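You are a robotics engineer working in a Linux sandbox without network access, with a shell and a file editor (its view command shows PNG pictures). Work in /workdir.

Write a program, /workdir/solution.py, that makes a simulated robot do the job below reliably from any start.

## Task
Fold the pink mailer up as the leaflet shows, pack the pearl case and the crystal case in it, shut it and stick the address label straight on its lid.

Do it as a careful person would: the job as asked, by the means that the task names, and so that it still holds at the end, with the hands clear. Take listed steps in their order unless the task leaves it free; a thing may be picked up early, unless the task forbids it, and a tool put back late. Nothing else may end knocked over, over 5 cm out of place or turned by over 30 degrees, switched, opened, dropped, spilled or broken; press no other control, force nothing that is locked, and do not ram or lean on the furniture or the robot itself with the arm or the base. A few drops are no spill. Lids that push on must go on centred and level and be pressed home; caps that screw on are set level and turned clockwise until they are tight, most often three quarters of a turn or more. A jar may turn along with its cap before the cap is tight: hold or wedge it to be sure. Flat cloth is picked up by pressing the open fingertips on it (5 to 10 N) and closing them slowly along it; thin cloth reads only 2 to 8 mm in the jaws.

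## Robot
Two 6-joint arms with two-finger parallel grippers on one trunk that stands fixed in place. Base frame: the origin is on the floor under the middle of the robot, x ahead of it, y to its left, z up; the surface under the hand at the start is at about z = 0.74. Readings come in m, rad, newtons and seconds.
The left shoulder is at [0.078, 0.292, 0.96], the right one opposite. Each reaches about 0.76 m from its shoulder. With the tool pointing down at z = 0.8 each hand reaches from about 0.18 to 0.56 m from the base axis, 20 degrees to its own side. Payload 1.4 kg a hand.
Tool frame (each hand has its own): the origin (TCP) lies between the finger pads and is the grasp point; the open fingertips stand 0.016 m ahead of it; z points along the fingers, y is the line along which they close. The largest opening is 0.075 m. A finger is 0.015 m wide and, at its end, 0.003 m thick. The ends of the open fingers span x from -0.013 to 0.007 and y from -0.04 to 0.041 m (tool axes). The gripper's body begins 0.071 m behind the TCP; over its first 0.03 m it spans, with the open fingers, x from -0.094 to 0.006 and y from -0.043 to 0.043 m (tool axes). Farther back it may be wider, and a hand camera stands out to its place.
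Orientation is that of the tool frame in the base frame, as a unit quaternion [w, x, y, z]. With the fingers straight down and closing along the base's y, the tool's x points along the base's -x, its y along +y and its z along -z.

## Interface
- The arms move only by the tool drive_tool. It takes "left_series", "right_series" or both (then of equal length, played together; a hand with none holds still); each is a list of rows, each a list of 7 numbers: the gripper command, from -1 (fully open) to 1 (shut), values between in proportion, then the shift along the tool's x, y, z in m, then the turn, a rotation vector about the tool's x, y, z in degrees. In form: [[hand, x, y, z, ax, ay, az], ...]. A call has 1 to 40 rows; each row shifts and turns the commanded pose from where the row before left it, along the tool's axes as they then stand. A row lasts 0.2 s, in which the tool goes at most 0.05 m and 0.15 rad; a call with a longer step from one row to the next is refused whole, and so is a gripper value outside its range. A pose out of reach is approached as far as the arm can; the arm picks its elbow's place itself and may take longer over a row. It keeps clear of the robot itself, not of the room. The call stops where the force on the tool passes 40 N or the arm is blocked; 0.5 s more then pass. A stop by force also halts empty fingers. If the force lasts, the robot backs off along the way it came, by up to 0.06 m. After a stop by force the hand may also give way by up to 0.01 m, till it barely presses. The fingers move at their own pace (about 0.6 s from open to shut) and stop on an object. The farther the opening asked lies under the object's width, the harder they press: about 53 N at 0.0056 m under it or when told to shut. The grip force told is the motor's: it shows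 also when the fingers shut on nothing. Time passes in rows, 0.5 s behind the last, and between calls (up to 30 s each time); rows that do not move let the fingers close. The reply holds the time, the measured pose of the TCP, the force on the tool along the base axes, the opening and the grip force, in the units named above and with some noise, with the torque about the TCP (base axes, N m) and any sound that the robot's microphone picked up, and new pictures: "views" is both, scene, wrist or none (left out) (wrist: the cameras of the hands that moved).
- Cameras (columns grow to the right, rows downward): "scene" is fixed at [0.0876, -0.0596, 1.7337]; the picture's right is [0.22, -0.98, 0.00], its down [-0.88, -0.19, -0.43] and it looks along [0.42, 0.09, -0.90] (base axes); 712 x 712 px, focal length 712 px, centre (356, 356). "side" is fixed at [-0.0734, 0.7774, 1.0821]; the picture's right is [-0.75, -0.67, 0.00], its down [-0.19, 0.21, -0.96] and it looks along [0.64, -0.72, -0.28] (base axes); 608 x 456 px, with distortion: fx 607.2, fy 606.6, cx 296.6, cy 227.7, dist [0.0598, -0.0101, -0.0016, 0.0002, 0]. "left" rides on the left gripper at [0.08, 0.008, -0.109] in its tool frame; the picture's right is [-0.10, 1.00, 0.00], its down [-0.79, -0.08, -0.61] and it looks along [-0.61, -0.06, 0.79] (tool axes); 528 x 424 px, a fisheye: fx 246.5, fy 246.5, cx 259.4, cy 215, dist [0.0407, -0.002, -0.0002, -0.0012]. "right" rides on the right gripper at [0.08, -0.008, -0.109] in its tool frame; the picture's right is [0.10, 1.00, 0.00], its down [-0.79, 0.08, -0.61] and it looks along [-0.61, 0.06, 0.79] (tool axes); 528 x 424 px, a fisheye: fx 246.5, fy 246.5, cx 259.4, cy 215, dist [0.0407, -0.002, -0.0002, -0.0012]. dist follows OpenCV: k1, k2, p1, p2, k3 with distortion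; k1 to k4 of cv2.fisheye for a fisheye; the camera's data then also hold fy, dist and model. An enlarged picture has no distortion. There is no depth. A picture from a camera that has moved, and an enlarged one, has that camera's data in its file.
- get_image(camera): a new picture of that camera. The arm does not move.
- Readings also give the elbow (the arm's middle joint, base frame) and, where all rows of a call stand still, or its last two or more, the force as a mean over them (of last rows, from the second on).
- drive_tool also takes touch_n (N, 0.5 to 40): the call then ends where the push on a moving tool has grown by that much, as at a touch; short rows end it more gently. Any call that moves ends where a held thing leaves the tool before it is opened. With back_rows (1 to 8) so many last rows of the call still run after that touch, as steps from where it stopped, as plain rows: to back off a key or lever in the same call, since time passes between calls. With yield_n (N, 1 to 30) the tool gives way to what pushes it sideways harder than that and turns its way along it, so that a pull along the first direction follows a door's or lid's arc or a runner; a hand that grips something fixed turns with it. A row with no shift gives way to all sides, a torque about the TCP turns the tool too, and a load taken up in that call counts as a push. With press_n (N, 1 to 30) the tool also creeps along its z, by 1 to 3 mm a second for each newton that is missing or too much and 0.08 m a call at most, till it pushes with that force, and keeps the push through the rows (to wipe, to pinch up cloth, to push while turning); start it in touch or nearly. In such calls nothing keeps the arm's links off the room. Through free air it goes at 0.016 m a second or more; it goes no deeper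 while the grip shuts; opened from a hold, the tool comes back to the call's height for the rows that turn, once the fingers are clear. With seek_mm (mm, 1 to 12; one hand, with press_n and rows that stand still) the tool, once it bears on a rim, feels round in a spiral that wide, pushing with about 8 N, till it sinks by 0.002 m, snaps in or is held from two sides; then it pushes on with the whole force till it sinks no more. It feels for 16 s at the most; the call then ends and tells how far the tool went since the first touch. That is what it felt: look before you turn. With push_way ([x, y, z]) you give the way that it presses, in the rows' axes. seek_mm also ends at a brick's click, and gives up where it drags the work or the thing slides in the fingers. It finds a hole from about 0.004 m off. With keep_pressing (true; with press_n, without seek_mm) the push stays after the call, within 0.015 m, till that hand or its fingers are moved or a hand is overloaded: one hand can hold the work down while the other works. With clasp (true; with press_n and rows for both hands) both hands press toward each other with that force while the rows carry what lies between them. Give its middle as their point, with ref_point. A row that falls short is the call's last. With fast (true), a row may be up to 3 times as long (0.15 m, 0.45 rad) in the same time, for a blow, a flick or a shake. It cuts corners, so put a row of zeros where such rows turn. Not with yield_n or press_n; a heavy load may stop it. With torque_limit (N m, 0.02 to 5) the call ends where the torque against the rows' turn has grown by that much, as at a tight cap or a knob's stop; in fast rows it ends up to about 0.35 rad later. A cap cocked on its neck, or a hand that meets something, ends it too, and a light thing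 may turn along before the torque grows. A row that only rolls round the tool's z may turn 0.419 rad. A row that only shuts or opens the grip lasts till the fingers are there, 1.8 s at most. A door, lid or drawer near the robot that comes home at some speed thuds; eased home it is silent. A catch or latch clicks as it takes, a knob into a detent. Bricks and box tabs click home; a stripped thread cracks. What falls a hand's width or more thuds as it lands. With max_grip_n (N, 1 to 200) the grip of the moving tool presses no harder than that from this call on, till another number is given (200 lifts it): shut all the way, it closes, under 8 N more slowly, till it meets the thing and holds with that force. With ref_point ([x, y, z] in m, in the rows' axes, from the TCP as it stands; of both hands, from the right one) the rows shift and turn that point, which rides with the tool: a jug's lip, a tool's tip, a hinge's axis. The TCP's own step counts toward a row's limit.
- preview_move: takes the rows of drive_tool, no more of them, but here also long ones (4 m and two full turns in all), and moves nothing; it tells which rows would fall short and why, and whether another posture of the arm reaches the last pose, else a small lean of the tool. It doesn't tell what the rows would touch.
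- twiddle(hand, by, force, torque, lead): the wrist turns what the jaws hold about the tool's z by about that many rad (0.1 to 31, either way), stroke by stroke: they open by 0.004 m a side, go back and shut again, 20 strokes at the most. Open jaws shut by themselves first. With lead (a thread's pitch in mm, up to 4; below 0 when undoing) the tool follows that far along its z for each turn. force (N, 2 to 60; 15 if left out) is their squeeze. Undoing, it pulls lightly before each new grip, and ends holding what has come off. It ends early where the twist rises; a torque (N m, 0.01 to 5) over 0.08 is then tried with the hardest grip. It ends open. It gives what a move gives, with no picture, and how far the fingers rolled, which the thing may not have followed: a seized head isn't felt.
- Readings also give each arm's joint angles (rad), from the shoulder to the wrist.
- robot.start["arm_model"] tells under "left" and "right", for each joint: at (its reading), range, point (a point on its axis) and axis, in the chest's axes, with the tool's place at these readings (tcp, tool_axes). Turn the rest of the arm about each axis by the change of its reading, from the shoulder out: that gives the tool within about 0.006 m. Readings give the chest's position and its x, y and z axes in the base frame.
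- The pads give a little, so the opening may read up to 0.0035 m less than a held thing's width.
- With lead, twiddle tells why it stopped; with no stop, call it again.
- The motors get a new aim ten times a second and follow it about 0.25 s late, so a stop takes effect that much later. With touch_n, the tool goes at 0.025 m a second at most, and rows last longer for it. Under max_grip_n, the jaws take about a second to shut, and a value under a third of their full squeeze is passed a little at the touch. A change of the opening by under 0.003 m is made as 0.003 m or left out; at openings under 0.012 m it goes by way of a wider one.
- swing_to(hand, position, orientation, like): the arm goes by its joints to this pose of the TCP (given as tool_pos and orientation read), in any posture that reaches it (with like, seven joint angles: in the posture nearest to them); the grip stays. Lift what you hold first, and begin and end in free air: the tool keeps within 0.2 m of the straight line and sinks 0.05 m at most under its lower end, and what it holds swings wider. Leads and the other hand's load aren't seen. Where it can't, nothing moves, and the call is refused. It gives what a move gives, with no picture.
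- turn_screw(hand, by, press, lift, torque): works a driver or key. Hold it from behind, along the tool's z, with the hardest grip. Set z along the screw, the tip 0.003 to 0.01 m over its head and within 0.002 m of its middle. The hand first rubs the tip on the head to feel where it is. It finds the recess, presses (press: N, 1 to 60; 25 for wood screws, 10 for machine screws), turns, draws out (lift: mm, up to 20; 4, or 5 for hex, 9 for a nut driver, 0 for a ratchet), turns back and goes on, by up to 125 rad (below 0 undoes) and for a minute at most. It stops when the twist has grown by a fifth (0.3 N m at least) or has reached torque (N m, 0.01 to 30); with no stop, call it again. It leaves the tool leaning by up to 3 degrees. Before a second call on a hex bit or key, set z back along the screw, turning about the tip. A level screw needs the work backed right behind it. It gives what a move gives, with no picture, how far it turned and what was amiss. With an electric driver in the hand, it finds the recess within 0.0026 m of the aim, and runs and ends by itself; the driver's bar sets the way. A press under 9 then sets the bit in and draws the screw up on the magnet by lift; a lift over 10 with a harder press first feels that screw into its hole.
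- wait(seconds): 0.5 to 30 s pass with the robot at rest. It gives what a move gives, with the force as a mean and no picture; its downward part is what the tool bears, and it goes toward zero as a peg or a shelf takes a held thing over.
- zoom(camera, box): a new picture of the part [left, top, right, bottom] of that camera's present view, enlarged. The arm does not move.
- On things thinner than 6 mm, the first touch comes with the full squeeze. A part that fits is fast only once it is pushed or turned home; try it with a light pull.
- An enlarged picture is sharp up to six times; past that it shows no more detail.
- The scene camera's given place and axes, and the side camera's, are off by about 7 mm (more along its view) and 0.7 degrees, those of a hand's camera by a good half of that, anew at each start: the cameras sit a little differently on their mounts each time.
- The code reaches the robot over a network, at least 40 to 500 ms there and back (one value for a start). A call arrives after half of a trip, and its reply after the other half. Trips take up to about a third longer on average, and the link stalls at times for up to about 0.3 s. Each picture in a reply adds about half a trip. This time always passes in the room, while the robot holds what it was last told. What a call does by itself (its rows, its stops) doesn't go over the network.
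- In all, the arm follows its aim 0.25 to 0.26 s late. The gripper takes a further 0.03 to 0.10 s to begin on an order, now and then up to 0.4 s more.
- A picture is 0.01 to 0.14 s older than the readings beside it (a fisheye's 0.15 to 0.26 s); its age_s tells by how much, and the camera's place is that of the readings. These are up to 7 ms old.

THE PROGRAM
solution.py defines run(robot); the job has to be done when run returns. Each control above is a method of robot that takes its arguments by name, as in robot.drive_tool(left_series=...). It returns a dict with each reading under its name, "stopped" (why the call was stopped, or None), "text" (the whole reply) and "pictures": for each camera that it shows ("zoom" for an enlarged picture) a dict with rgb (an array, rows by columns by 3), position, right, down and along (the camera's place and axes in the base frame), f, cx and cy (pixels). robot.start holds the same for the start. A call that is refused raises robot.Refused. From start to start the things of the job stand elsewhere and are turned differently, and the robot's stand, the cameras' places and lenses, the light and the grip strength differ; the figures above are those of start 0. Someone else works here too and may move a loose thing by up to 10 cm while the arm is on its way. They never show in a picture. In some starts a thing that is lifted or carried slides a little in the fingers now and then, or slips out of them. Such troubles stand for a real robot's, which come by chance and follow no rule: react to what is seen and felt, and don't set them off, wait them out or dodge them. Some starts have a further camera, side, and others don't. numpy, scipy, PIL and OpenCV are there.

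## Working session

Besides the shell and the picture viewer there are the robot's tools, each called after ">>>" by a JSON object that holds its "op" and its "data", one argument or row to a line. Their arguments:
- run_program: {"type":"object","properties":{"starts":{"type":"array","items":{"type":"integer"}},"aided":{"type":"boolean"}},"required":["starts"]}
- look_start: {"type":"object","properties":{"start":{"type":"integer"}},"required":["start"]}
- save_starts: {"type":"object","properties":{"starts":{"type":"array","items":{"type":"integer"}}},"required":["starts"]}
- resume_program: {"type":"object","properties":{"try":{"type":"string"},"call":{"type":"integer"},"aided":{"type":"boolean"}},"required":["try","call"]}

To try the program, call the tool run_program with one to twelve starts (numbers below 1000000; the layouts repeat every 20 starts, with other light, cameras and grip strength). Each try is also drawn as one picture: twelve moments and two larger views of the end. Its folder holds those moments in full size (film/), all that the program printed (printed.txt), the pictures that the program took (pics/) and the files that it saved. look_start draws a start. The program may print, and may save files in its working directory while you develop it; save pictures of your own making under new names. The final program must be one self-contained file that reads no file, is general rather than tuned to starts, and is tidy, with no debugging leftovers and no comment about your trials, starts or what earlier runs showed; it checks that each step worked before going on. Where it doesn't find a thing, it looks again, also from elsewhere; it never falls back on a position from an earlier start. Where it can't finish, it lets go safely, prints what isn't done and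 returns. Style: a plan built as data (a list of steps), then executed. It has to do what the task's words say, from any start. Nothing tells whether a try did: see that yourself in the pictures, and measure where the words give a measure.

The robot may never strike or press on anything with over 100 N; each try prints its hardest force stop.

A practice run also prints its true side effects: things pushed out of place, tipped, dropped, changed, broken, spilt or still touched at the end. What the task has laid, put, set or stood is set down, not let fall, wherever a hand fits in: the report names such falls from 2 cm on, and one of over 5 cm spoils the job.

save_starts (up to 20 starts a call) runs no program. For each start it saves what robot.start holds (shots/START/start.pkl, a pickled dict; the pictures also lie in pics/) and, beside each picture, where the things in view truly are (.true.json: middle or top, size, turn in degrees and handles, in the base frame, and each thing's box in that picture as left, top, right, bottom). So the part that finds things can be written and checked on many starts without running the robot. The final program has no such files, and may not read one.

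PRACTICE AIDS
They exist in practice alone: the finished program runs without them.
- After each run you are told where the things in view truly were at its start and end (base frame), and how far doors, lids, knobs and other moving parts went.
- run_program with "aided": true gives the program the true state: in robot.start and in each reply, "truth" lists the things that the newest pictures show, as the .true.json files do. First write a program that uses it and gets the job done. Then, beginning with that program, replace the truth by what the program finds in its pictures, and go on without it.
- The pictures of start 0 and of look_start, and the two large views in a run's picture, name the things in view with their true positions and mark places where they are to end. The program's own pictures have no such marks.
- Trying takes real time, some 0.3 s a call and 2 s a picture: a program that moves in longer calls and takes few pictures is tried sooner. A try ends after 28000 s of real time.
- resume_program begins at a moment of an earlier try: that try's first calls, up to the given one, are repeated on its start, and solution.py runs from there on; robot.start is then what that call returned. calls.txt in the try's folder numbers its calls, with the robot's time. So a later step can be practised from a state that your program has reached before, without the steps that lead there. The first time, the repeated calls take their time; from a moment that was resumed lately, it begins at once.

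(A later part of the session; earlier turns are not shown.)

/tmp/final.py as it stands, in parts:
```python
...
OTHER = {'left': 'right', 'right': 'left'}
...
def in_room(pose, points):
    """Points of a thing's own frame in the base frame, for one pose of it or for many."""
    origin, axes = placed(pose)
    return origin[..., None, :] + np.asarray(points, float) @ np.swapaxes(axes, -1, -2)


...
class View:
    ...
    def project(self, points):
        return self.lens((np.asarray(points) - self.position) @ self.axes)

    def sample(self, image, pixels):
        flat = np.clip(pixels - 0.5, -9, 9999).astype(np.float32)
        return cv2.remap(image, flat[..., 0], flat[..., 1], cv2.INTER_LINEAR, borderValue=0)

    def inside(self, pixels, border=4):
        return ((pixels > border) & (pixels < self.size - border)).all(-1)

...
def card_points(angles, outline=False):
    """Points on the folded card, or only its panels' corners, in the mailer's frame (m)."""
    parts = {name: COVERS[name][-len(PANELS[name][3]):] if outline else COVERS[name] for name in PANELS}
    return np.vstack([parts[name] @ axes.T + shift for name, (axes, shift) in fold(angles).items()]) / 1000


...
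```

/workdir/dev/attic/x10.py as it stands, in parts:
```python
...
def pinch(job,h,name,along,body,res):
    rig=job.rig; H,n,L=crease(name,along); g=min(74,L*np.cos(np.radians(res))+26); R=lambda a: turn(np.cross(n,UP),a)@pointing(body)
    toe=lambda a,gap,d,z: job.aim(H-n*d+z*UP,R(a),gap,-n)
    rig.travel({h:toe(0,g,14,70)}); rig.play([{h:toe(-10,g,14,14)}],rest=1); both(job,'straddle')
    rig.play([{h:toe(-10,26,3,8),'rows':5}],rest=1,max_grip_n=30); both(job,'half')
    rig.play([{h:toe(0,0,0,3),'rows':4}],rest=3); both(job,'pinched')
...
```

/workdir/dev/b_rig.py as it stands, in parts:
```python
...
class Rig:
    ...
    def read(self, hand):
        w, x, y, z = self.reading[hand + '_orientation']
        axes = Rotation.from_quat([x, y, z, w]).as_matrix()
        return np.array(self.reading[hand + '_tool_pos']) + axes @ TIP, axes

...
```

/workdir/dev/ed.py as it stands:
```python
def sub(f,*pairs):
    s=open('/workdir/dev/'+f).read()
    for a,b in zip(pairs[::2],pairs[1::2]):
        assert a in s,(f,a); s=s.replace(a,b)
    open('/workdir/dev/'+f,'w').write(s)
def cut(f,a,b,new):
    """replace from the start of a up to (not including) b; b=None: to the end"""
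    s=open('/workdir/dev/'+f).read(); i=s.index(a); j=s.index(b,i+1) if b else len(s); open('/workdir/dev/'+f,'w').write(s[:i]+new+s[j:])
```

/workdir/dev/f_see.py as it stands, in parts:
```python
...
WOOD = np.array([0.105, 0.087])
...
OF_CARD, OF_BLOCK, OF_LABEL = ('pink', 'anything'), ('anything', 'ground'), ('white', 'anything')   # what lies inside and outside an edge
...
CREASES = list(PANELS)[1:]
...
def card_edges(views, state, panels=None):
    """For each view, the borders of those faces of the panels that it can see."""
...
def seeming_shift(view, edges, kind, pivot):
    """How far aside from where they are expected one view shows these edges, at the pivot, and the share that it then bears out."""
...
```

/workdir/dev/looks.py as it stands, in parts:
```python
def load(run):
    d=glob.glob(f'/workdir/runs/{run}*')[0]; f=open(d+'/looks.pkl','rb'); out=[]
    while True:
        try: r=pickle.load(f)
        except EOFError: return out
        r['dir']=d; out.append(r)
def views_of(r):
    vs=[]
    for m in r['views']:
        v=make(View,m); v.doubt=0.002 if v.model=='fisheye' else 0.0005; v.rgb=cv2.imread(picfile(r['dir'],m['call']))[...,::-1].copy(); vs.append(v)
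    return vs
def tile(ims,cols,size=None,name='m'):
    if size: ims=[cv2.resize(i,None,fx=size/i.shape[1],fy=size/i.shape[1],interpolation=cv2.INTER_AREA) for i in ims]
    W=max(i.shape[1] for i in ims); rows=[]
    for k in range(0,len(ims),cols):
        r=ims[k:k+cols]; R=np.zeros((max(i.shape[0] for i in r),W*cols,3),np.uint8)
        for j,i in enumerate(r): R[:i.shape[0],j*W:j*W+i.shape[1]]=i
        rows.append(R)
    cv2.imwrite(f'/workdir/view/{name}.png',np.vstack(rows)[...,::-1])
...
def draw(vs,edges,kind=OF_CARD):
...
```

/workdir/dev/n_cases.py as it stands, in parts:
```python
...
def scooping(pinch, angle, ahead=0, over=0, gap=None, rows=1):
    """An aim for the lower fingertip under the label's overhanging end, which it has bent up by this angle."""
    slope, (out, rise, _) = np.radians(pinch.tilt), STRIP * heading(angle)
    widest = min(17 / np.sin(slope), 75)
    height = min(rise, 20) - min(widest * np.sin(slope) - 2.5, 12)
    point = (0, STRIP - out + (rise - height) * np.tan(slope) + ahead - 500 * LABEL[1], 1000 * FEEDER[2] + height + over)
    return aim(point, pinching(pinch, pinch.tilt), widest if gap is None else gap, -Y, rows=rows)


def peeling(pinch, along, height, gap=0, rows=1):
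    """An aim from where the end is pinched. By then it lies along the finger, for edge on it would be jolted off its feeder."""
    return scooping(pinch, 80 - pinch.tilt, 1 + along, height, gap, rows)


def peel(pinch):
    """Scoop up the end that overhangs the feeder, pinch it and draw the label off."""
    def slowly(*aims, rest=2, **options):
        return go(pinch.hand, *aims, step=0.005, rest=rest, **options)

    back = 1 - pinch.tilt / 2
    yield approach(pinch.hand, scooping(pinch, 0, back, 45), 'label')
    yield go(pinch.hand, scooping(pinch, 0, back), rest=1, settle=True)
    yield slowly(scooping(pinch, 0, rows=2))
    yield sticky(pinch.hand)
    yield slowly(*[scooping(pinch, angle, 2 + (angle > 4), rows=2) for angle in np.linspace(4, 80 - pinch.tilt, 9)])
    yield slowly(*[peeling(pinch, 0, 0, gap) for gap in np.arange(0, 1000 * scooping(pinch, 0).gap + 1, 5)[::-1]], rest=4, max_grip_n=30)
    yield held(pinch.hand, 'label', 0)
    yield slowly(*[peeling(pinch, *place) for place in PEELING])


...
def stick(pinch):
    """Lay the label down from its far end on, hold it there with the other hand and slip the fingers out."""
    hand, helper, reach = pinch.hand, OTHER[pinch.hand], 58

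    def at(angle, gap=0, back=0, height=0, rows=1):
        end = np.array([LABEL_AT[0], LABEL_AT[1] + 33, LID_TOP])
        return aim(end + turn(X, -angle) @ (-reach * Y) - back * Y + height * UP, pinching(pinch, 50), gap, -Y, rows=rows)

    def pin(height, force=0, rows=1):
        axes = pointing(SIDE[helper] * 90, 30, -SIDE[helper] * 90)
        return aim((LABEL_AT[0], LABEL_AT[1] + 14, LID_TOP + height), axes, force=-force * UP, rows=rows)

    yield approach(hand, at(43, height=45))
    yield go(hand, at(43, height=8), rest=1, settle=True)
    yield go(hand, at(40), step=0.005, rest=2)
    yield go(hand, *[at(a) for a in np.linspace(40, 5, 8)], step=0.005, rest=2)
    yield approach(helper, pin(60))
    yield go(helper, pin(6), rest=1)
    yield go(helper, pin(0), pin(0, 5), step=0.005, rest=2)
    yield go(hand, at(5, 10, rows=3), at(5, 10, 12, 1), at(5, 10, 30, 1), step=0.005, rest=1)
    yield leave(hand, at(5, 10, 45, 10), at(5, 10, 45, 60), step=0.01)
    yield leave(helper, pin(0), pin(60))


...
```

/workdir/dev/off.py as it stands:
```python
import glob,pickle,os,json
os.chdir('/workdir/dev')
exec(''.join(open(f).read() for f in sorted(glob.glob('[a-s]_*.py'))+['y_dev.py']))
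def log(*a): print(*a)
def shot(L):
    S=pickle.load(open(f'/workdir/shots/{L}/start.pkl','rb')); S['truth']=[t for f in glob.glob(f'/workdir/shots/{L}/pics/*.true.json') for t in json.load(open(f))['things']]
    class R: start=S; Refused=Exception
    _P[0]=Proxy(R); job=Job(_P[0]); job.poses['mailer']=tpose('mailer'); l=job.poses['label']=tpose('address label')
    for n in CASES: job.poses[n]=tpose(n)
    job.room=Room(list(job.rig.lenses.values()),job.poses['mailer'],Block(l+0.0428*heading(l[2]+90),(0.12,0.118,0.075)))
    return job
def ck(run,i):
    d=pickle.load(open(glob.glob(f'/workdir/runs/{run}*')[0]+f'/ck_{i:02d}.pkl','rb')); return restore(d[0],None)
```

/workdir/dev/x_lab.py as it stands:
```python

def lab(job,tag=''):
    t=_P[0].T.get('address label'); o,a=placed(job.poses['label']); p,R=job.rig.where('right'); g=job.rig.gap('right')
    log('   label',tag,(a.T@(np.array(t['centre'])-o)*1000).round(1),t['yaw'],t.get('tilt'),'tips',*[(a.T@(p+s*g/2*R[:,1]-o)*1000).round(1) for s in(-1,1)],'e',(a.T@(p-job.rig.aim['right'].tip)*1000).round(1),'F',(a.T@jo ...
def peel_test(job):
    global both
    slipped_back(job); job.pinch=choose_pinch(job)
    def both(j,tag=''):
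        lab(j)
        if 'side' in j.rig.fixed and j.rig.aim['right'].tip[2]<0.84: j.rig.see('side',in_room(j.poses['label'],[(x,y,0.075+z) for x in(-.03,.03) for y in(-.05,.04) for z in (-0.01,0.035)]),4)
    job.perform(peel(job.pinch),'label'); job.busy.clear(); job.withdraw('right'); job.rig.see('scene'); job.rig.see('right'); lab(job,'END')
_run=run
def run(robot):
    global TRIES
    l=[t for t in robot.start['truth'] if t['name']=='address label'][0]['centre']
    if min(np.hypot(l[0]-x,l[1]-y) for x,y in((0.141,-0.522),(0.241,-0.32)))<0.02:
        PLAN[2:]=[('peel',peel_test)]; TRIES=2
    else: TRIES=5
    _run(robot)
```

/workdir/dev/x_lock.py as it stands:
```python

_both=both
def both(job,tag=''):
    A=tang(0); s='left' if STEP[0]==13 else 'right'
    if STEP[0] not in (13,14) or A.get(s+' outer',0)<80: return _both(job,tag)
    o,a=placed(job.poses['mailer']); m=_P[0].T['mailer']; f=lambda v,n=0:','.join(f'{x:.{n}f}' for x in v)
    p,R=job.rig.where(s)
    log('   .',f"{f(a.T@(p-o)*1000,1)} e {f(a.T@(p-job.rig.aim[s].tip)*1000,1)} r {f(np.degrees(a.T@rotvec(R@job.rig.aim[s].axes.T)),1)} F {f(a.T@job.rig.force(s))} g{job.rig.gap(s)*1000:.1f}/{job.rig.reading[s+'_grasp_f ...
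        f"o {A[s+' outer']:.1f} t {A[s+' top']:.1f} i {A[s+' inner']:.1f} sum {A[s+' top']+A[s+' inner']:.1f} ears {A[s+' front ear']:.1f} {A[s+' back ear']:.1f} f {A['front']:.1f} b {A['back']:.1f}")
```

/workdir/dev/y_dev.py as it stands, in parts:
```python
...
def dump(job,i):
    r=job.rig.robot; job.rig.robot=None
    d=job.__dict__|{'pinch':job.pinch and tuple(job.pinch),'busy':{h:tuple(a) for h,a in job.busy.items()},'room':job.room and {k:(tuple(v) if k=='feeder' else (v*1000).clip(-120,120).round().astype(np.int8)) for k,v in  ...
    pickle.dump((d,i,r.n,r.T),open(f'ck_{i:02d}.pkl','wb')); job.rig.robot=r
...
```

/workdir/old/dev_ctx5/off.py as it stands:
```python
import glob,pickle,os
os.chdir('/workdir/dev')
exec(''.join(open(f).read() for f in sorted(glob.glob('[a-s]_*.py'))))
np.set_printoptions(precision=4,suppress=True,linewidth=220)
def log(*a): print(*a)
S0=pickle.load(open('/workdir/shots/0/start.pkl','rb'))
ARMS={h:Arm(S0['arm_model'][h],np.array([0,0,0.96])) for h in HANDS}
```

```bash
cd /workdir/dev; cat > t40.py <<'E'
exec(open('off.py').read()); exec(open('looks.py').read())
R=load('128_start100')
G=[r for r in R if r['kind']=='glance']
print(len(G), G[0].keys())
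for i,r in enumerate(G): print(i,r.get('step'),r.get('hand'),r.get('name'),np.round(r.get('share',0),2))
E
python3 t40.py
```

```text
27 dict_keys(['kind', 'views', 'pose', 'angles', 'tangles', 'truth', 'busy', 'step', 'name', 'at', 'tip', 'dir'])
0 2 None mailer 0
1 2 None mailer 0
2 3 None mailer 0
3 4 None mailer 0
4 5 None mailer 0
5 5 None mailer 0
6 6 None mailer 0
7 7 None mailer 0
8 7 None mailer 0
9 8 None mailer 0
10 8 None mailer 0
11 8 None mailer 0
12 9 None mailer 0
13 9 None mailer 0
14 10 None mailer 0
15 10 None mailer 0
16 10 None mailer 0
17 11 None mailer 0
18 11 None mailer 0
19 12 None mailer 0
20 12 None mailer 0
21 13 None mailer 0
22 13 None mailer 0
23 13 None mailer 0
24 13 None mailer 0
25 13 None mailer 0
26 13 None mailer 0
```

```bash
cd /workdir/dev; cat > t40.py <<'E'
exec(open('off.py').read()); exec(open('looks.py').read())
R=load('128_start100')
G=[r for r in R if r['kind']=='glance']
ims=[]
for r in G[19:25]:
    v=views_of(r)[0]; st=np.r_[r['at'],[r['angles'][n] for n in CREASES]]
    e=card_edges([v],st); sh,q=seeming_shift(v,e[0],OF_CARD,r['tip']); c=v.colours
    red,green,blue=np.moveaxis(cv2.GaussianBlur(v.rgb.astype(np.float32),(0,0),0.8),-1,0); light=(red+green+blue)/3
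    tint=np.stack([red-green,green-blue],-1)/(3*light+15)[...,None]; table=(np.abs(tint-WOOD)<0.04).all(-1)&(light>40)
    print(v.name,(sh*1000).round(1),round(q,2),'table',table.mean().round(3),np.median(tint[table],0))
    if r is G[22] or r is G[20]:
        ims+=[draw([v],e)[0],np.dstack([c.pink*255,c.wood*255,table*255]).astype(np.uint8)]
tile(ims,2,700)
E
python3 t40.py
```

```text
left [-0.5 -0.6  0. ] 0.66 table 0.122 [0.0939 0.0671]
right [ 0.3 -1.1  0. ] 0.86 table 0.283 [0.1208 0.1025]
right [-0.5 -0.6  0. ] 0.85 table 0.266 [0.1211 0.103 ]
left [-0.5  1.   0. ] 0.32 table 0.236 [0.1073 0.0713]
left [0.2 0.5 0. ] 0.24 table 0.224 [0.1056 0.0679]
left [-0.3  0.3  0. ] 0.22 table 0.238 [0.1062 0.0675]
```

View /workdir/view/m.png

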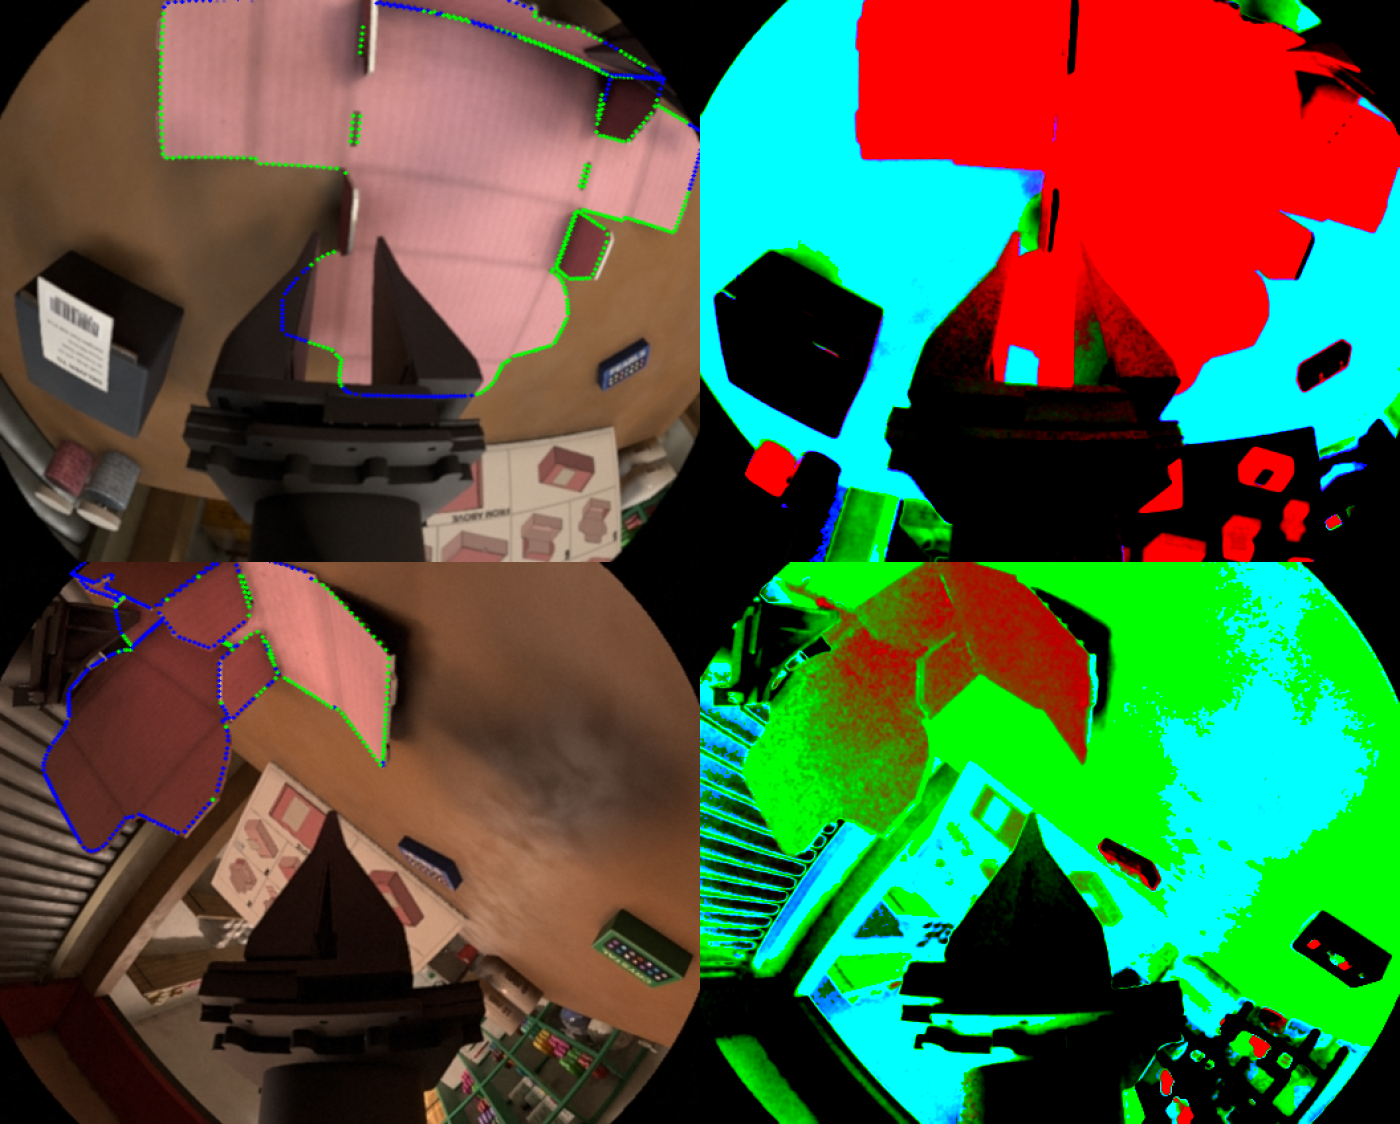

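```bash
cd /workdir/dev; cat > t41.py <<'E'
exec(open('off.py').read()); exec(open('looks.py').read())
import sys
out=[]
runs=sorted(os.path.basename(os.path.dirname(f)) for f in glob.glob('/workdir/runs/*/looks.pkl'))
seen=set()
for run in runs[::-1]:
    s=run.split('_')[1]
    if s in seen: continue
    try: R=load(run)
    except Exception as e: continue
    R=[r for r in R if r['kind'] in('glance','look')]
    if len(R)<25: continue
    seen.add(s)
    for r in R[::3]+[r for r in R if r['step'] in(13,14) and r['kind']=='glance']:
        try: vs=views_of(r)
        except Exception: continue
        for v in vs:
            red,green,blue=np.moveaxis(cv2.GaussianBlur(v.rgb.astype(np.float32),(0,0),0.8),-1,0); light=(red+green+blue)/3
            tint=np.stack([red-green,green-blue],-1)/(3*light+15)[...,None]
            P=in_room(r['pose'],card_points(r['angles'])); p=v.project(P); ok=v.inside(p,8)
            pk=np.median(np.stack([v.sample(tint[...,k].copy(),p[ok]) for k in(0,1)],1),0) if ok.sum()>30 else np.array([np.nan]*2)
            out.append(dict(run=run,name=v.name,kind=r['kind'],step=r['step'],pk=pk,call=v.call,tint=tint[::4,::4].astype(np.float16),light=light[::4,::4].astype(np.float16)))
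    print(run,len(out),flush=True)
    if len(seen)>=26: break
pickle.dump(out,open('/tmp/tints.pkl','wb'))
E
nohup python3 t41.py > /tmp/t41.out 2>&1 &
python3 - <<'E'
import sys; sys.path.insert(0,'/workdir/dev')
from ed import *
sub('n_cases.py',"height = min(rise, 20) - min(","height = rise - min(")
sub('n_cases.py',"return scooping(pinch, 80 - pinch.tilt, 1 + along, height, gap, rows)","return scooping(pinch, 80 - pinch.tilt, np.interp(pinch.tilt, [9, 28], [5, 1]) + along, height, gap, rows)")
sub('n_cases.py',"peeling(pinch, 0, 0, gap) for gap in np.arange(0, 1000 * scooping(pinch, 0).gap + 1, 5)[::-1]]","peeling(pinch, 0, 0, gap, 2) for gap in np.arange(0, 1000 * scooping(pinch, 0).gap + 1, 4)[::-1]]")
sub('n_cases.py',"pinch.hand, OTHER[pinch.hand], 58","pinch.hand, OTHER[pinch.hand], np.interp(pinch.tilt, [9, 32], [63, 58])")
E
grep -n "def play" -A48 b_rig.py; grep -n "def aim" -B2 -A12 *.py | head -40; ./bld x_lock.py x_lab.py
```

```text
89:    def play(self, ways, step=0.03, swing=0.11, rest=0, carrying=False, **options):
90-        """Lead each hand through its list of aims, all in step. Returns why they stopped early, if they did."""
91-        frames = [{h: way[i] for h, way in ways.items() if i < len(way)} for i in range(max(map(len, ways.values())))]
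92-        tracks = self.sweep(frames + [{}] * rest, step, swing)
93-        for h, track in tracks.items():
94-            postures = self.arms[h].read_at(np.array([t.tip for t in track]), np.array([t.axes for t in track]))
95-            margins = self.arms[h].margin(postures)
96-            if margins.min() < min(0.004, self.arms[h].margin(self.posture(h)) - 0.01):
97-                self.bar(h, track[margins.argmin()])
98-        while any(tracks.values()):
99-            before = dict(self.aim)
100-            series = {h + '_series': self.rows(h, track[:40]) for h, track in tracks.items()}
101-            reply = self.call('drive_tool', **series, **options)
102-            stop, short = reply['stopped'], dict(re.findall(r'(left|right) hand out of reach.*?rows? (\d+)', reply['text']))
103-            for h in HANDS if stop else short:
104-                self.restart(h, self.aim[h].gap)
105-            for h in short.keys() & tracks.keys():
106-                self.bar(h, tracks[h][int(short[h]) - 1])
107-            if not stop:
108-                tracks = {h: track[40:] for h, track in tracks.items()}
109-                continue
110-            row = re.search(r'stopped in row (\d+)', reply['text'])
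111-            if carrying or not row or 'held thing left' not in reply['text']:
112-                return stop
113-            ahead = {h: [before[h]] + tracks.get(h, [before[h]] * max(map(len, tracks.values()))) for h in HANDS}
114-            tracks = self.sweep([dict(zip(HANDS, pair)) for pair in zip(*ahead.values())][int(row[1]) - 1:], 0.04, 0.12)
115-        return None
116-
117-    def bar(self, hand, aim):
118-        self.barred[hand].append(aim)
119-        raise Trouble(f'a pose lies out of the {hand} arm\'s reach')
120-
121-    def settle(self, hand):
122-        """Make up for what the joints' friction leaves of the last move."""
123-        for _ in range(3):
124-            if np.linalg.norm(self.where(hand)[0] - self.aim[hand].tip) > 0.0006:
125-                lag = self.arms[hand].read_at(*self.aim[hand][:2]) - self.posture(hand)
126-                self.trim[hand] = np.clip(self.trim[hand] + lag, -0.04, 0.04)
127-                self.play({hand: [Aim()]}, rest=2)
128-
129-    def correct(self, hand, error):
130-        """Take it that the hand is this far from where it was thought to be."""
131-        self.arms[hand].shift = self.arms[hand].shift + error
132-        self.aim[hand] = self.aim[hand]._replace(tip=self.aim[hand].tip + error)
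133-
134-    def travel(self, ways, **options):
135-        """Swing hands through free air along their lists of aims."""
136-        self.trim.update({h: np.zeros(6) for h in ways})
137-        stop = self.play(ways, step=0.04, swing=0.12, **options)
m_moves.py-7-
m_moves.py-8-
m_moves.py:9:def aim(point, axes, gap=0.0, finger=NONE, force=NONE, rows=1):
m_moves.py-10-    """An aim given in mm. With `finger`, the point is for the fingertip on that side; `force` is what it pushes with."""
m_moves.py-11-    offset = axes[:, 1] * np.sign(axes[:, 1] @ finger) * gap / 2000
m_moves.py-12-    return Aim(np.asarray(point) / 1000 - offset, axes, gap / 1000, push(force, offset), rows)
m_moves.py-13-
m_moves.py-14-
m_moves.py-15-def pointing(body, tilt=0.0, lean=0.0):
m_moves.py-16-    """A stance in the mailer's frame; its directions are counted from the mailer's y, toward its left."""
m_moves.py-17-    return stance(body + 90, tilt, lean + 90)
m_moves.py-18-
m_moves.py-19-
m_moves.py-20-def approach(hand, goal, by='mailer'):
m_moves.py-21-    """Through free air, round whatever is in the way; from there the hand's camera checks where this thing is."""
built 134841
```

>>> {"op": "run_program", "data": {
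  "starts": [1122,1142,1162,1182,1202,1222,1242,1262,1064,1084],
  "aided": true
}}

```text
start 1122: the program ran to its end; ended at 191 s after 109 calls; force stops 0; side effects: parcel label is still touched; picture: runs/129_start1122/film.png
truly, at the start (base frame, m): pink mailer middle [0.278, -0.149, 0.741], turned -158.0 degrees; pearl case middle [0.35, 0.066, 0.748], turned -157.0 degrees; pink mailer inside top [0.279, -0.153, 0.742], turned -158.0 degrees; crystal case middle [0.565, 0.102, 0.748], turned -16.0 degrees; address label middle [0.141, -0.522, 0.815], turned -166.0 degrees; pink mailer front wall middle [0.248, -0.076, 0.741], turned to 0.0 degrees (shut 90.0, open 0.0); pink mailer left front ear middle [0.352, -0.034, 0.741], turned to -0.0 degrees (shut 90.0, open 0.0); pink mailer left outer wall middle [0.388, -0.104, 0.741], turned to -0.0 degrees (shut 90.0, open 0.0); pink mailer right front ear middle [0.145, -0.119, 0.741], turned to -0.0 degrees (shut 90.0, open 0.0); pink mailer left wall top middle [0.416, -0.092, 0.741], turned to 0.0 degrees (shut 90.0, open 0.0); pink mailer left inner wall middle [0.444, -0.081, 0.741], turned to 0.0 degrees (shut 90.0, open 0.0); pink mailer lid middle [0.337, -0.295, 0.741], turned to -0.0 degrees (shut 90.0, open 0.0); pink mailer back wall middle [0.308, -0.223, 0.741], turned to -0.0 degrees (shut 90.0, open 0.0); pink mailer right outer wall middle [0.167, -0.194, 0.741], turned to -0.0 degrees (shut 90.0, open 0.0); pink mailer tuck flap middle [0.366, -0.364, 0.741], turned to -0.0 degrees (shut 90.0, open 0.0); pink mailer right lid wing middle [0.243, -0.335, 0.741], turned to 0.0 degrees (shut 90.0, open 0.0)
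truly, at the end (base frame, m): pink mailer middle [0.278, -0.149, 0.741], turned -158.0 degrees; pearl case middle [0.35, 0.066, 0.748], turned -157.0 degrees; pink mailer inside top [0.279, -0.153, 0.742], turned -158.0 degrees; crystal case middle [0.565, 0.102, 0.748], turned -16.0 degrees; address label middle [0.404, -0.352, 0.901], turned 0.0 degrees; pink mailer tuck flap middle [0.366, -0.364, 0.741], turned to -0.0 degrees (shut 90.0, open 0.0); pink mailer lid middle [0.337, -0.295, 0.741], turned to -0.0 degrees (shut 90.0, open 0.0); pink mailer left lid wing middle [0.432, -0.257, 0.741], turned to 0.0 degrees (shut 90.0, open 0.0); pink mailer right lid wing middle [0.243, -0.335, 0.741], turned to 0.0 degrees (shut 90.0, open 0.0); pink mailer back wall middle [0.308, -0.223, 0.741], turned to -0.0 degrees (shut 90.0, open 0.0); leaflet middle [0.64, -0.322, 0.873], turned -130.0 degrees; pink mailer left back ear middle [0.411, -0.179, 0.741], turned to 0.0 degrees (shut 90.0, open 0.0); pink mailer left front ear middle [0.352, -0.034, 0.741], turned to -0.0 degrees (shut 90.0, open 0.0); pink mailer right back ear middle [0.204, -0.263, 0.741], turned to 0.0 degrees (shut 90.0, open 0.0); pink mailer front wall middle [0.248, -0.076, 0.741], turned to 0.0 degrees (shut 90.0, open 0.0); pink mailer left outer wall middle [0.388, -0.104, 0.741], turned to -0.0 degrees (shut 90.0, open 0.0)
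truly, parts that move: pink mailer front wall turns from 90 (shut) to 0 (open) degrees: 0 at the start, 0 to 0 on the way, 0 at the end; pink mailer left front ear turns from 90 (shut) to 0 (open) degrees: -0 at the start, -0 to -0 on the way, -0 at the end; pink mailer left outer wall turns from 90 (shut) to 0 (open) degrees: -0 at the start, -0 to -0 on the way, -0 at the end; pink mailer right front ear turns from 90 (shut) to 0 (open) degrees: -0 at the start, -0 to -0 on the way, -0 at the end; pink mailer left wall top turns from 90 (shut) to 0 (open) degrees: 0 at the start, 0 to 0 on the way, 0 at the end; pink mailer left inner wall turns from 90 (shut) to 0 (open) degrees: 0 at the start, 0 to 0 on the way, 0 at the end; pink mailer lid turns from 90 (shut) to 0 (open) degrees: -0 at the start, -0 to -0 on the way, -0 at the end; pink mailer back wall turns from 90 (shut) to 0 (open) degrees: -0 at the start, -0 to -0 on the way, -0 at the end

start 1142: the program ran to its end; ended at 155 s after 106 calls; force stops 0; side effects: parcel label is still touched; picture: runs/129_start1142/film.png
truly, at the start (base frame, m): pink mailer middle [0.278, -0.149, 0.741], turned -158.0 degrees; pearl case middle [0.35, 0.066, 0.748], turned -157.0 degrees; pink mailer inside top [0.279, -0.153, 0.742], turned -158.0 degrees; crystal case middle [0.565, 0.102, 0.748], turned -16.0 degrees; address label middle [0.141, -0.522, 0.815], turned -166.0 degrees; pink mailer tuck flap middle [0.366, -0.364, 0.741], turned to -0.0 degrees (shut 90.0, open 0.0); pink mailer lid middle [0.337, -0.295, 0.741], turned to -0.0 degrees (shut 90.0, open 0.0); pink mailer right lid wing middle [0.243, -0.335, 0.741], turned to 0.0 degrees (shut 90.0, open 0.0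); pink mailer back wall middle [0.308, -0.223, 0.741], turned to -0.0 degrees (shut 90.0, open 0.0); pink mailer right back ear middle [0.204, -0.263, 0.741], turned to 0.0 degrees (shut 90.0, open 0.0); pink mailer left lid wing middle [0.432, -0.257, 0.741], turned to 0.0 degrees (shut 90.0, open 0.0); pink mailer left back ear middle [0.411, -0.179, 0.741], turned to 0.0 degrees (shut 90.0, open 0.0); label feeder middle [0.151, -0.564, 0.777], turned -166.0 degrees; pink mailer right outer wall middle [0.167, -0.194, 0.741], turned to -0.0 degrees (shut 90.0, open 0.0); pink mailer right wall top middle [0.139, -0.205, 0.741], turned to 0.0 degrees (shut 90.0, open 0.0); pink mailer right inner wall middle [0.112, -0.217, 0.741], turned to 0.0 degrees (shut 90.0, open 0.0)
truly, at the end (base frame, m): pink mailer middle [0.278, -0.149, 0.741], turned -158.0 degrees; pearl case middle [0.35, 0.066, 0.748], turned -157.0 degrees; pink mailer inside top [0.279, -0.153, 0.742], turned -158.0 degrees; crystal case middle [0.565, 0.102, 0.748], turned -16.0 degrees; address label middle [0.406, -0.351, 0.905], turned 0.0 degrees; pink mailer tuck flap middle [0.366, -0.364, 0.741], turned to -0.0 degrees (shut 90.0, open 0.0); pink mailer lid middle [0.337, -0.295, 0.741], turned to -0.0 degrees (shut 90.0, open 0.0); pink mailer left lid wing middle [0.432, -0.257, 0.741], turned to 0.0 degrees (shut 90.0, open 0.0); pink mailer right lid wing middle [0.243, -0.335, 0.741], turned to 0.0 degrees (shut 90.0, open 0.0); pink mailer back wall middle [0.308, -0.223, 0.741], turned to -0.0 degrees (shut 90.0, open 0.0); leaflet middle [0.64, -0.322, 0.873], turned -130.0 degrees; pink mailer left back ear middle [0.411, -0.179, 0.741], turned to 0.0 degrees (shut 90.0,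 open 0.0); pink mailer left front ear middle [0.352, -0.034, 0.741], turned to -0.0 degrees (shut 90.0, open 0.0); pink mailer right back ear middle [0.204, -0.263, 0.741], turned to 0.0 degrees (shut 90.0, open 0.0); pink mailer front wall middle [0.248, -0.076, 0.741], turned to 0.0 degrees (shut 90.0, open 0.0); pink mailer left outer wall middle [0.388, -0.104, 0.741], turned to -0.0 degrees (shut 90.0, open 0.0)
truly, parts that move: pink mailer tuck flap turns from 90 (shut) to 0 (open) degrees: -0 at the start, -0 to -0 on the way, -0 at the end; pink mailer lid turns from 90 (shut) to 0 (open) degrees: -0 at the start, -0 to -0 on the way, -0 at the end; pink mailer right lid wing turns from 90 (shut) to 0 (open) degrees: 0 at the start, 0 to 0 on the way, 0 at the end; pink mailer back wall turns from 90 (shut) to 0 (open) degrees: -0 at the start, -0 to -0 on the way, -0 at the end; pink mailer right back ear turns from 90 (shut) to 0 (open) degrees: 0 at the start, 0 to 0 on the way, 0 at the end; pink mailer left lid wing turns from 90 (shut) to 0 (open) degrees: 0 at the start, 0 to 0 on the way, 0 at the end; pink mailer left back ear turns from 90 (shut) to 0 (open) degrees: 0 at the start, 0 to 0 on the way, 0 at the end; pink mailer right outer wall turns from 90 (shut) to 0 (open) degrees: -0 at the start, -0 to -0 on the way, -0 at the end

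start 1162: the program ran to its end; ended at 154 s after 96 calls; force stops 0; side effects: parcel label is still touched; picture: runs/129_start1162/film.png
truly, at the start (base frame, m): pink mailer middle [0.278, -0.149, 0.741], turned -158.0 degrees; pearl case middle [0.35, 0.066, 0.748], turned -157.0 degrees; pink mailer inside top [0.279, -0.153, 0.742], turned -158.0 degrees; crystal case middle [0.565, 0.102, 0.748], turned -16.0 degrees; address label middle [0.141, -0.522, 0.815], turned -166.0 degrees; pink mailer right lid wing middle [0.243, -0.335, 0.741], turned to 0.0 degrees (shut 90.0, open 0.0); pink mailer lid middle [0.337, -0.295, 0.741], turned to -0.0 degrees (shut 90.0, open 0.0); pink mailer back wall middle [0.308, -0.223, 0.741], turned to -0.0 degrees (shut 90.0, open 0.0); pink mailer right back ear middle [0.204, -0.263, 0.741], turned to 0.0 degrees (shut 90.0, open 0.0); pink mailer front wall middle [0.248, -0.076, 0.741], turned to 0.0 degrees (shut 90.0, open 0.0); pink mailer left front ear middle [0.352, -0.034, 0.741], turned to -0.0 degrees (shut 90.0, open 0.0); pink mailer tuck flap middle [0.366, -0.364, 0.741], turned to -0.0 degrees (shut 90.0, open 0.0); pink mailer right outer wall middle [0.167, -0.194, 0.741], turned to -0.0 degrees (shut 90.0, open 0.0); pink mailer right wall top middle [0.139, -0.205, 0.741], turned to 0.0 degrees (shut 90.0, open 0.0); pink mailer left lid wing middle [0.432, -0.257, 0.741], turned to 0.0 degrees (shut 90.0, open 0.0); pink mailer left outer wall middle [0.388, -0.104, 0.741], turned to -0.0 degrees (shut 90.0, open 0.0)
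truly, at the end (base frame, m): pink mailer middle [0.278, -0.149, 0.741], turned -158.0 degrees; pearl case middle [0.35, 0.066, 0.748], turned -157.0 degrees; pink mailer inside top [0.279, -0.153, 0.742], turned -158.0 degrees; crystal case middle [0.565, 0.102, 0.748], turned -16.0 degrees; address label middle [0.405, -0.35, 0.904], turned 0.0 degrees; pink mailer tuck flap middle [0.366, -0.364, 0.741], turned to -0.0 degrees (shut 90.0, open 0.0); pink mailer lid middle [0.337, -0.295, 0.741], turned to -0.0 degrees (shut 90.0, open 0.0); pink mailer left lid wing middle [0.432, -0.257, 0.741], turned to 0.0 degrees (shut 90.0, open 0.0); pink mailer right lid wing middle [0.243, -0.335, 0.741], turned to 0.0 degrees (shut 90.0, open 0.0); pink mailer back wall middle [0.308, -0.223, 0.741], turned to -0.0 degrees (shut 90.0, open 0.0); leaflet middle [0.64, -0.322, 0.873], turned -130.0 degrees; pink mailer left back ear middle [0.411, -0.179, 0.741], turned to 0.0 degrees (shut 90.0, open 0.0); pink mailer left front ear middle [0.352, -0.034, 0.741], turned to -0.0 degrees (shut 90.0, open 0.0); pink mailer right back ear middle [0.204, -0.263, 0.741], turned to 0.0 degrees (shut 90.0, open 0.0); pink mailer front wall middle [0.248, -0.076, 0.741], turned to 0.0 degrees (shut 90.0, open 0.0); pink mailer left outer wall middle [0.388, -0.104, 0.741], turned to -0.0 degrees (shut 90.0, open 0.0)
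truly, parts that move: pink mailer right lid wing turns from 90 (shut) to 0 (open) degrees: 0 at the start, 0 to 0 on the way, 0 at the end; pink mailer lid turns from 90 (shut) to 0 (open) degrees: -0 at the start, -0 to -0 on the way, -0 at the end; pink mailer back wall turns from 90 (shut) to 0 (open) degrees: -0 at the start, -0 to -0 on the way, -0 at the end; pink mailer right back ear turns from 90 (shut) to 0 (open) degrees: 0 at the start, 0 to 0 on the way, 0 at the end; pink mailer front wall turns from 90 (shut) to 0 (open) degrees: 0 at the start, 0 to 0 on the way, 0 at the end; pink mailer left front ear turns from 90 (shut) to 0 (open) degrees: -0 at the start, -0 to -0 on the way, -0 at the end; pink mailer tuck flap turns from 90 (shut) to 0 (open) degrees: -0 at the start, -0 to -0 on the way, -0 at the end; pink mailer right outer wall turns from 90 (shut) to 0 (open) degrees: -0 at the start, -0 to -0 on the way, -0 at the end

start 1182: the program ran to its end; ended at 200 s after 107 calls; force stops 0; side effects: parcel label is still touched; picture: runs/129_start1182/film.png
truly, at the start (base frame, m): pink mailer middle [0.278, -0.149, 0.741], turned -158.0 degrees; pearl case middle [0.35, 0.066, 0.748], turned -157.0 degrees; pink mailer inside top [0.279, -0.153, 0.742], turned -158.0 degrees; crystal case middle [0.565, 0.102, 0.748], turned -16.0 degrees; address label middle [0.141, -0.522, 0.815], turned -166.0 degrees; pink mailer lid middle [0.337, -0.295, 0.741], turned to -0.0 degrees (shut 90.0, open 0.0); pink mailer front wall middle [0.248, -0.076, 0.741], turned to 0.0 degrees (shut 90.0, open 0.0); pink mailer tuck flap middle [0.366, -0.364, 0.741], turned to -0.0 degrees (shut 90.0, open 0.0); pink mailer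 left front ear middle [0.352, -0.034, 0.741], turned to -0.0 degrees (shut 90.0, open 0.0); pink mailer right lid wing middle [0.243, -0.335, 0.741], turned to 0.0 degrees (shut 90.0, open 0.0); pink mailer back wall middle [0.308, -0.223, 0.741], turned to -0.0 degrees (shut 90.0, open 0.0); pink mailer right back ear middle [0.204, -0.263, 0.741], turned to 0.0 degrees (shut 90.0, open 0.0); pink mailer left lid wing middle [0.432, -0.257, 0.741], turned to 0.0 degrees (shut 90.0, open 0.0); pink mailer left outer wall middle [0.388, -0.104, 0.741], turned to -0.0 degrees (shut 90.0, open 0.0); pink mailer right front ear middle [0.145, -0.119, 0.741], turned to -0.0 degrees (shut 90.0, open 0.0); pink mailer left wall top middle [0.416, -0.092, 0.741], turned to 0.0 degrees (shut 90.0, open 0.0)
truly, at the end (base frame, m): pink mailer middle [0.278, -0.149, 0.741], turned -158.0 degrees; pearl case middle [0.35, 0.066, 0.748], turned -157.0 degrees; pink mailer inside top [0.279, -0.153, 0.742], turned -158.0 degrees; crystal case middle [0.565, 0.102, 0.748], turned -16.0 degrees; address label middle [0.404, -0.35, 0.902], turned 0.0 degrees; pink mailer tuck flap middle [0.366, -0.364, 0.741], turned to -0.0 degrees (shut 90.0, open 0.0); pink mailer lid middle [0.337, -0.295, 0.741], turned to -0.0 degrees (shut 90.0, open 0.0); pink mailer left lid wing middle [0.432, -0.257, 0.741], turned to 0.0 degrees (shut 90.0, open 0.0); pink mailer right lid wing middle [0.243, -0.335, 0.741], turned to 0.0 degrees (shut 90.0, open 0.0); pink mailer back wall middle [0.308, -0.223, 0.741], turned to -0.0 degrees (shut 90.0, open 0.0); leaflet middle [0.64, -0.322, 0.873], turned -130.0 degrees; pink mailer left back ear middle [0.411, -0.179, 0.741], turned to 0.0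 degrees (shut 90.0, open 0.0); pink mailer left front ear middle [0.352, -0.034, 0.741], turned to -0.0 degrees (shut 90.0, open 0.0); pink mailer right back ear middle [0.204, -0.263, 0.741], turned to 0.0 degrees (shut 90.0, open 0.0); pink mailer front wall middle [0.248, -0.076, 0.741], turned to 0.0 degrees (shut 90.0, open 0.0); pink mailer left outer wall middle [0.388, -0.104, 0.741], turned to -0.0 degrees (shut 90.0, open 0.0)
truly, parts that move: pink mailer lid turns from 90 (shut) to 0 (open) degrees: -0 at the start, -0 to -0 on the way, -0 at the end; pink mailer front wall turns from 90 (shut) to 0 (open) degrees: 0 at the start, 0 to 0 on the way, 0 at the end; pink mailer tuck flap turns from 90 (shut) to 0 (open) degrees: -0 at the start, -0 to -0 on the way, -0 at the end; pink mailer left front ear turns from 90 (shut) to 0 (open) degrees: -0 at the start, -0 to -0 on the way, -0 at the end; pink mailer right lid wing turns from 90 (shut) to 0 (open) degrees: 0 at the start, 0 to 0 on the way, 0 at the end; pink mailer back wall turns from 90 (shut) to 0 (open) degrees: -0 at the start, -0 to -0 on the way, -0 at the end; pink mailer right back ear turns from 90 (shut) to 0 (open) degrees: 0 at the start, 0 to 0 on the way, 0 at the end; pink mailer left lid wing turns from 90 (shut) to 0 (open) degrees: 0 at the start, 0 to 0 on the way, 0 at the end

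start 1202: the program ran to its end; ended at 165 s after 107 calls; force stops 0; side effects: parcel label is still touched; picture: runs/129_start1202/film.png
truly, at the start (base frame, m): pink mailer middle [0.278, -0.149, 0.741], turned -158.0 degrees; pearl case middle [0.35, 0.066, 0.748], turned -157.0 degrees; pink mailer inside top [0.279, -0.153, 0.742], turned -158.0 degrees; crystal case middle [0.565, 0.102, 0.748], turned -16.0 degrees; address label middle [0.141, -0.522, 0.815], turned -166.0 degrees; pink mailer front wall middle [0.248, -0.076, 0.741], turned to 0.0 degrees (shut 90.0, open 0.0); pink mailer back wall middle [0.308, -0.223, 0.741], turned to -0.0 degrees (shut 90.0, open 0.0); pink mailer lid middle [0.337, -0.295, 0.741], turned to -0.0 degrees (shut 90.0, open 0.0); pink mailer right lid wing middle [0.243, -0.335, 0.741], turned to 0.0 degrees (shut 90.0, open 0.0); pink mailer left front ear middle [0.352, -0.034, 0.741], turned to -0.0 degrees (shut 90.0, open 0.0); pink mailer right back ear middle [0.204, -0.263, 0.741], turned to 0.0 degrees (shut 90.0, open 0.0); pink mailer tuck flap middle [0.366, -0.364, 0.741], turned to -0.0 degrees (shut 90.0, open 0.0); pink mailer left outer wall middle [0.388, -0.104, 0.741], turned to -0.0 degrees (shut 90.0, open 0.0); pink mailer right outer wall middle [0.167, -0.194, 0.741], turned to -0.0 degrees (shut 90.0, open 0.0); pink mailer left lid wing middle [0.432, -0.257, 0.741], turned to 0.0 degrees (shut 90.0, open 0.0); pink mailer right front ear middle [0.145, -0.119, 0.741], turned to -0.0 degrees (shut 90.0, open 0.0)
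truly, at the end (base frame, m): pink mailer middle [0.278, -0.149, 0.741], turned -158.0 degrees; pearl case middle [0.35, 0.066, 0.748], turned -157.0 degrees; pink mailer inside top [0.279, -0.153, 0.742], turned -158.0 degrees; crystal case middle [0.565, 0.102, 0.748], turned -16.0 degrees; address label middle [0.405, -0.35, 0.904], turned 0.0 degrees; pink mailer tuck flap middle [0.366, -0.364, 0.741], turned to -0.0 degrees (shut 90.0, open 0.0); pink mailer lid middle [0.337, -0.295, 0.741], turned to -0.0 degrees (shut 90.0, open 0.0); pink mailer left lid wing middle [0.432, -0.257, 0.741], turned to 0.0 degrees (shut 90.0, open 0.0); pink mailer right lid wing middle [0.243, -0.335, 0.741], turned to 0.0 degrees (shut 90.0, open 0.0); pink mailer back wall middle [0.308, -0.223, 0.741], turned to -0.0 degrees (shut 90.0, open 0.0); leaflet middle [0.64, -0.322, 0.873], turned -130.0 degrees; pink mailer left back ear middle [0.411, -0.179, 0.741], turned to 0.0 degrees (shut 90.0, open 0.0); pink mailer left front ear middle [0.352, -0.034, 0.741], turned to -0.0 degrees (shut 90.0, open 0.0); pink mailer right back ear middle [0.204, -0.263, 0.741], turned to 0.0 degrees (shut 90.0, open 0.0); pink mailer front wall middle [0.248, -0.076, 0.741], turned to 0.0 degrees (shut 90.0, open 0.0); pink mailer left outer wall middle [0.388, -0.104, 0.741], turned to -0.0 degrees (shut 90.0, open 0.0)
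truly, parts that move: pink mailer front wall turns from 90 (shut) to 0 (open) degrees: 0 at the start, 0 to 0 on the way, 0 at the end; pink mailer back wall turns from 90 (shut) to 0 (open) degrees: -0 at the start, -0 to -0 on the way, -0 at the end; pink mailer lid turns from 90 (shut) to 0 (open) degrees: -0 at the start, -0 to -0 on the way, -0 at the end; pink mailer right lid wing turns from 90 (shut) to 0 (open) degrees: 0 at the start, 0 to 0 on the way, 0 at the end; pink mailer left front ear turns from 90 (shut) to 0 (open) degrees: -0 at the start, -0 to -0 on the way, -0 at the end; pink mailer right back ear turns from 90 (shut) to 0 (open) degrees: 0 at the start, 0 to 0 on the way, 0 at the end; pink mailer tuck flap turns from 90 (shut) to 0 (open) degrees: -0 at the start, -0 to -0 on the way, -0 at the end; pink mailer left outer wall turns from 90 (shut) to 0 (open) degrees: -0 at the start, -0 to -0 on the way, -0 at the end

start 1222: the program ran to its end; ended at 163 s after 106 calls; force stops 0; side effects: parcel label is still touched; picture: runs/129_start1222/film.png
truly, at the start (base frame, m): pink mailer middle [0.278, -0.149, 0.741], turned -158.0 degrees; pearl case middle [0.35, 0.066, 0.748], turned -157.0 degrees; pink mailer inside top [0.279, -0.153, 0.742], turned -158.0 degrees; crystal case middle [0.565, 0.102, 0.748], turned -16.0 degrees; address label middle [0.141, -0.522, 0.815], turned -166.0 degrees; pink mailer tuck flap middle [0.366, -0.364, 0.741], turned to -0.0 degrees (shut 90.0, open 0.0); pink mailer lid middle [0.337, -0.295, 0.741], turned to -0.0 degrees (shut 90.0, open 0.0); pink mailer front wall middle [0.248, -0.076, 0.741], turned to 0.0 degrees (shut 90.0, open 0.0); pink mailer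 right lid wing middle [0.243, -0.335, 0.741], turned to 0.0 degrees (shut 90.0, open 0.0); pink mailer left front ear middle [0.352, -0.034, 0.741], turned to -0.0 degrees (shut 90.0, open 0.0); pink mailer back wall middle [0.308, -0.223, 0.741], turned to -0.0 degrees (shut 90.0, open 0.0); pink mailer right back ear middle [0.204, -0.263, 0.741], turned to 0.0 degrees (shut 90.0, open 0.0); pink mailer left lid wing middle [0.432, -0.257, 0.741], turned to 0.0 degrees (shut 90.0, open 0.0); pink mailer left outer wall middle [0.388, -0.104, 0.741], turned to -0.0 degrees (shut 90.0, open 0.0); pink mailer left wall top middle [0.416, -0.092, 0.741], turned to 0.0 degrees (shut 90.0, open 0.0); pink mailer right front ear middle [0.145, -0.119, 0.741], turned to -0.0 degrees (shut 90.0, open 0.0)
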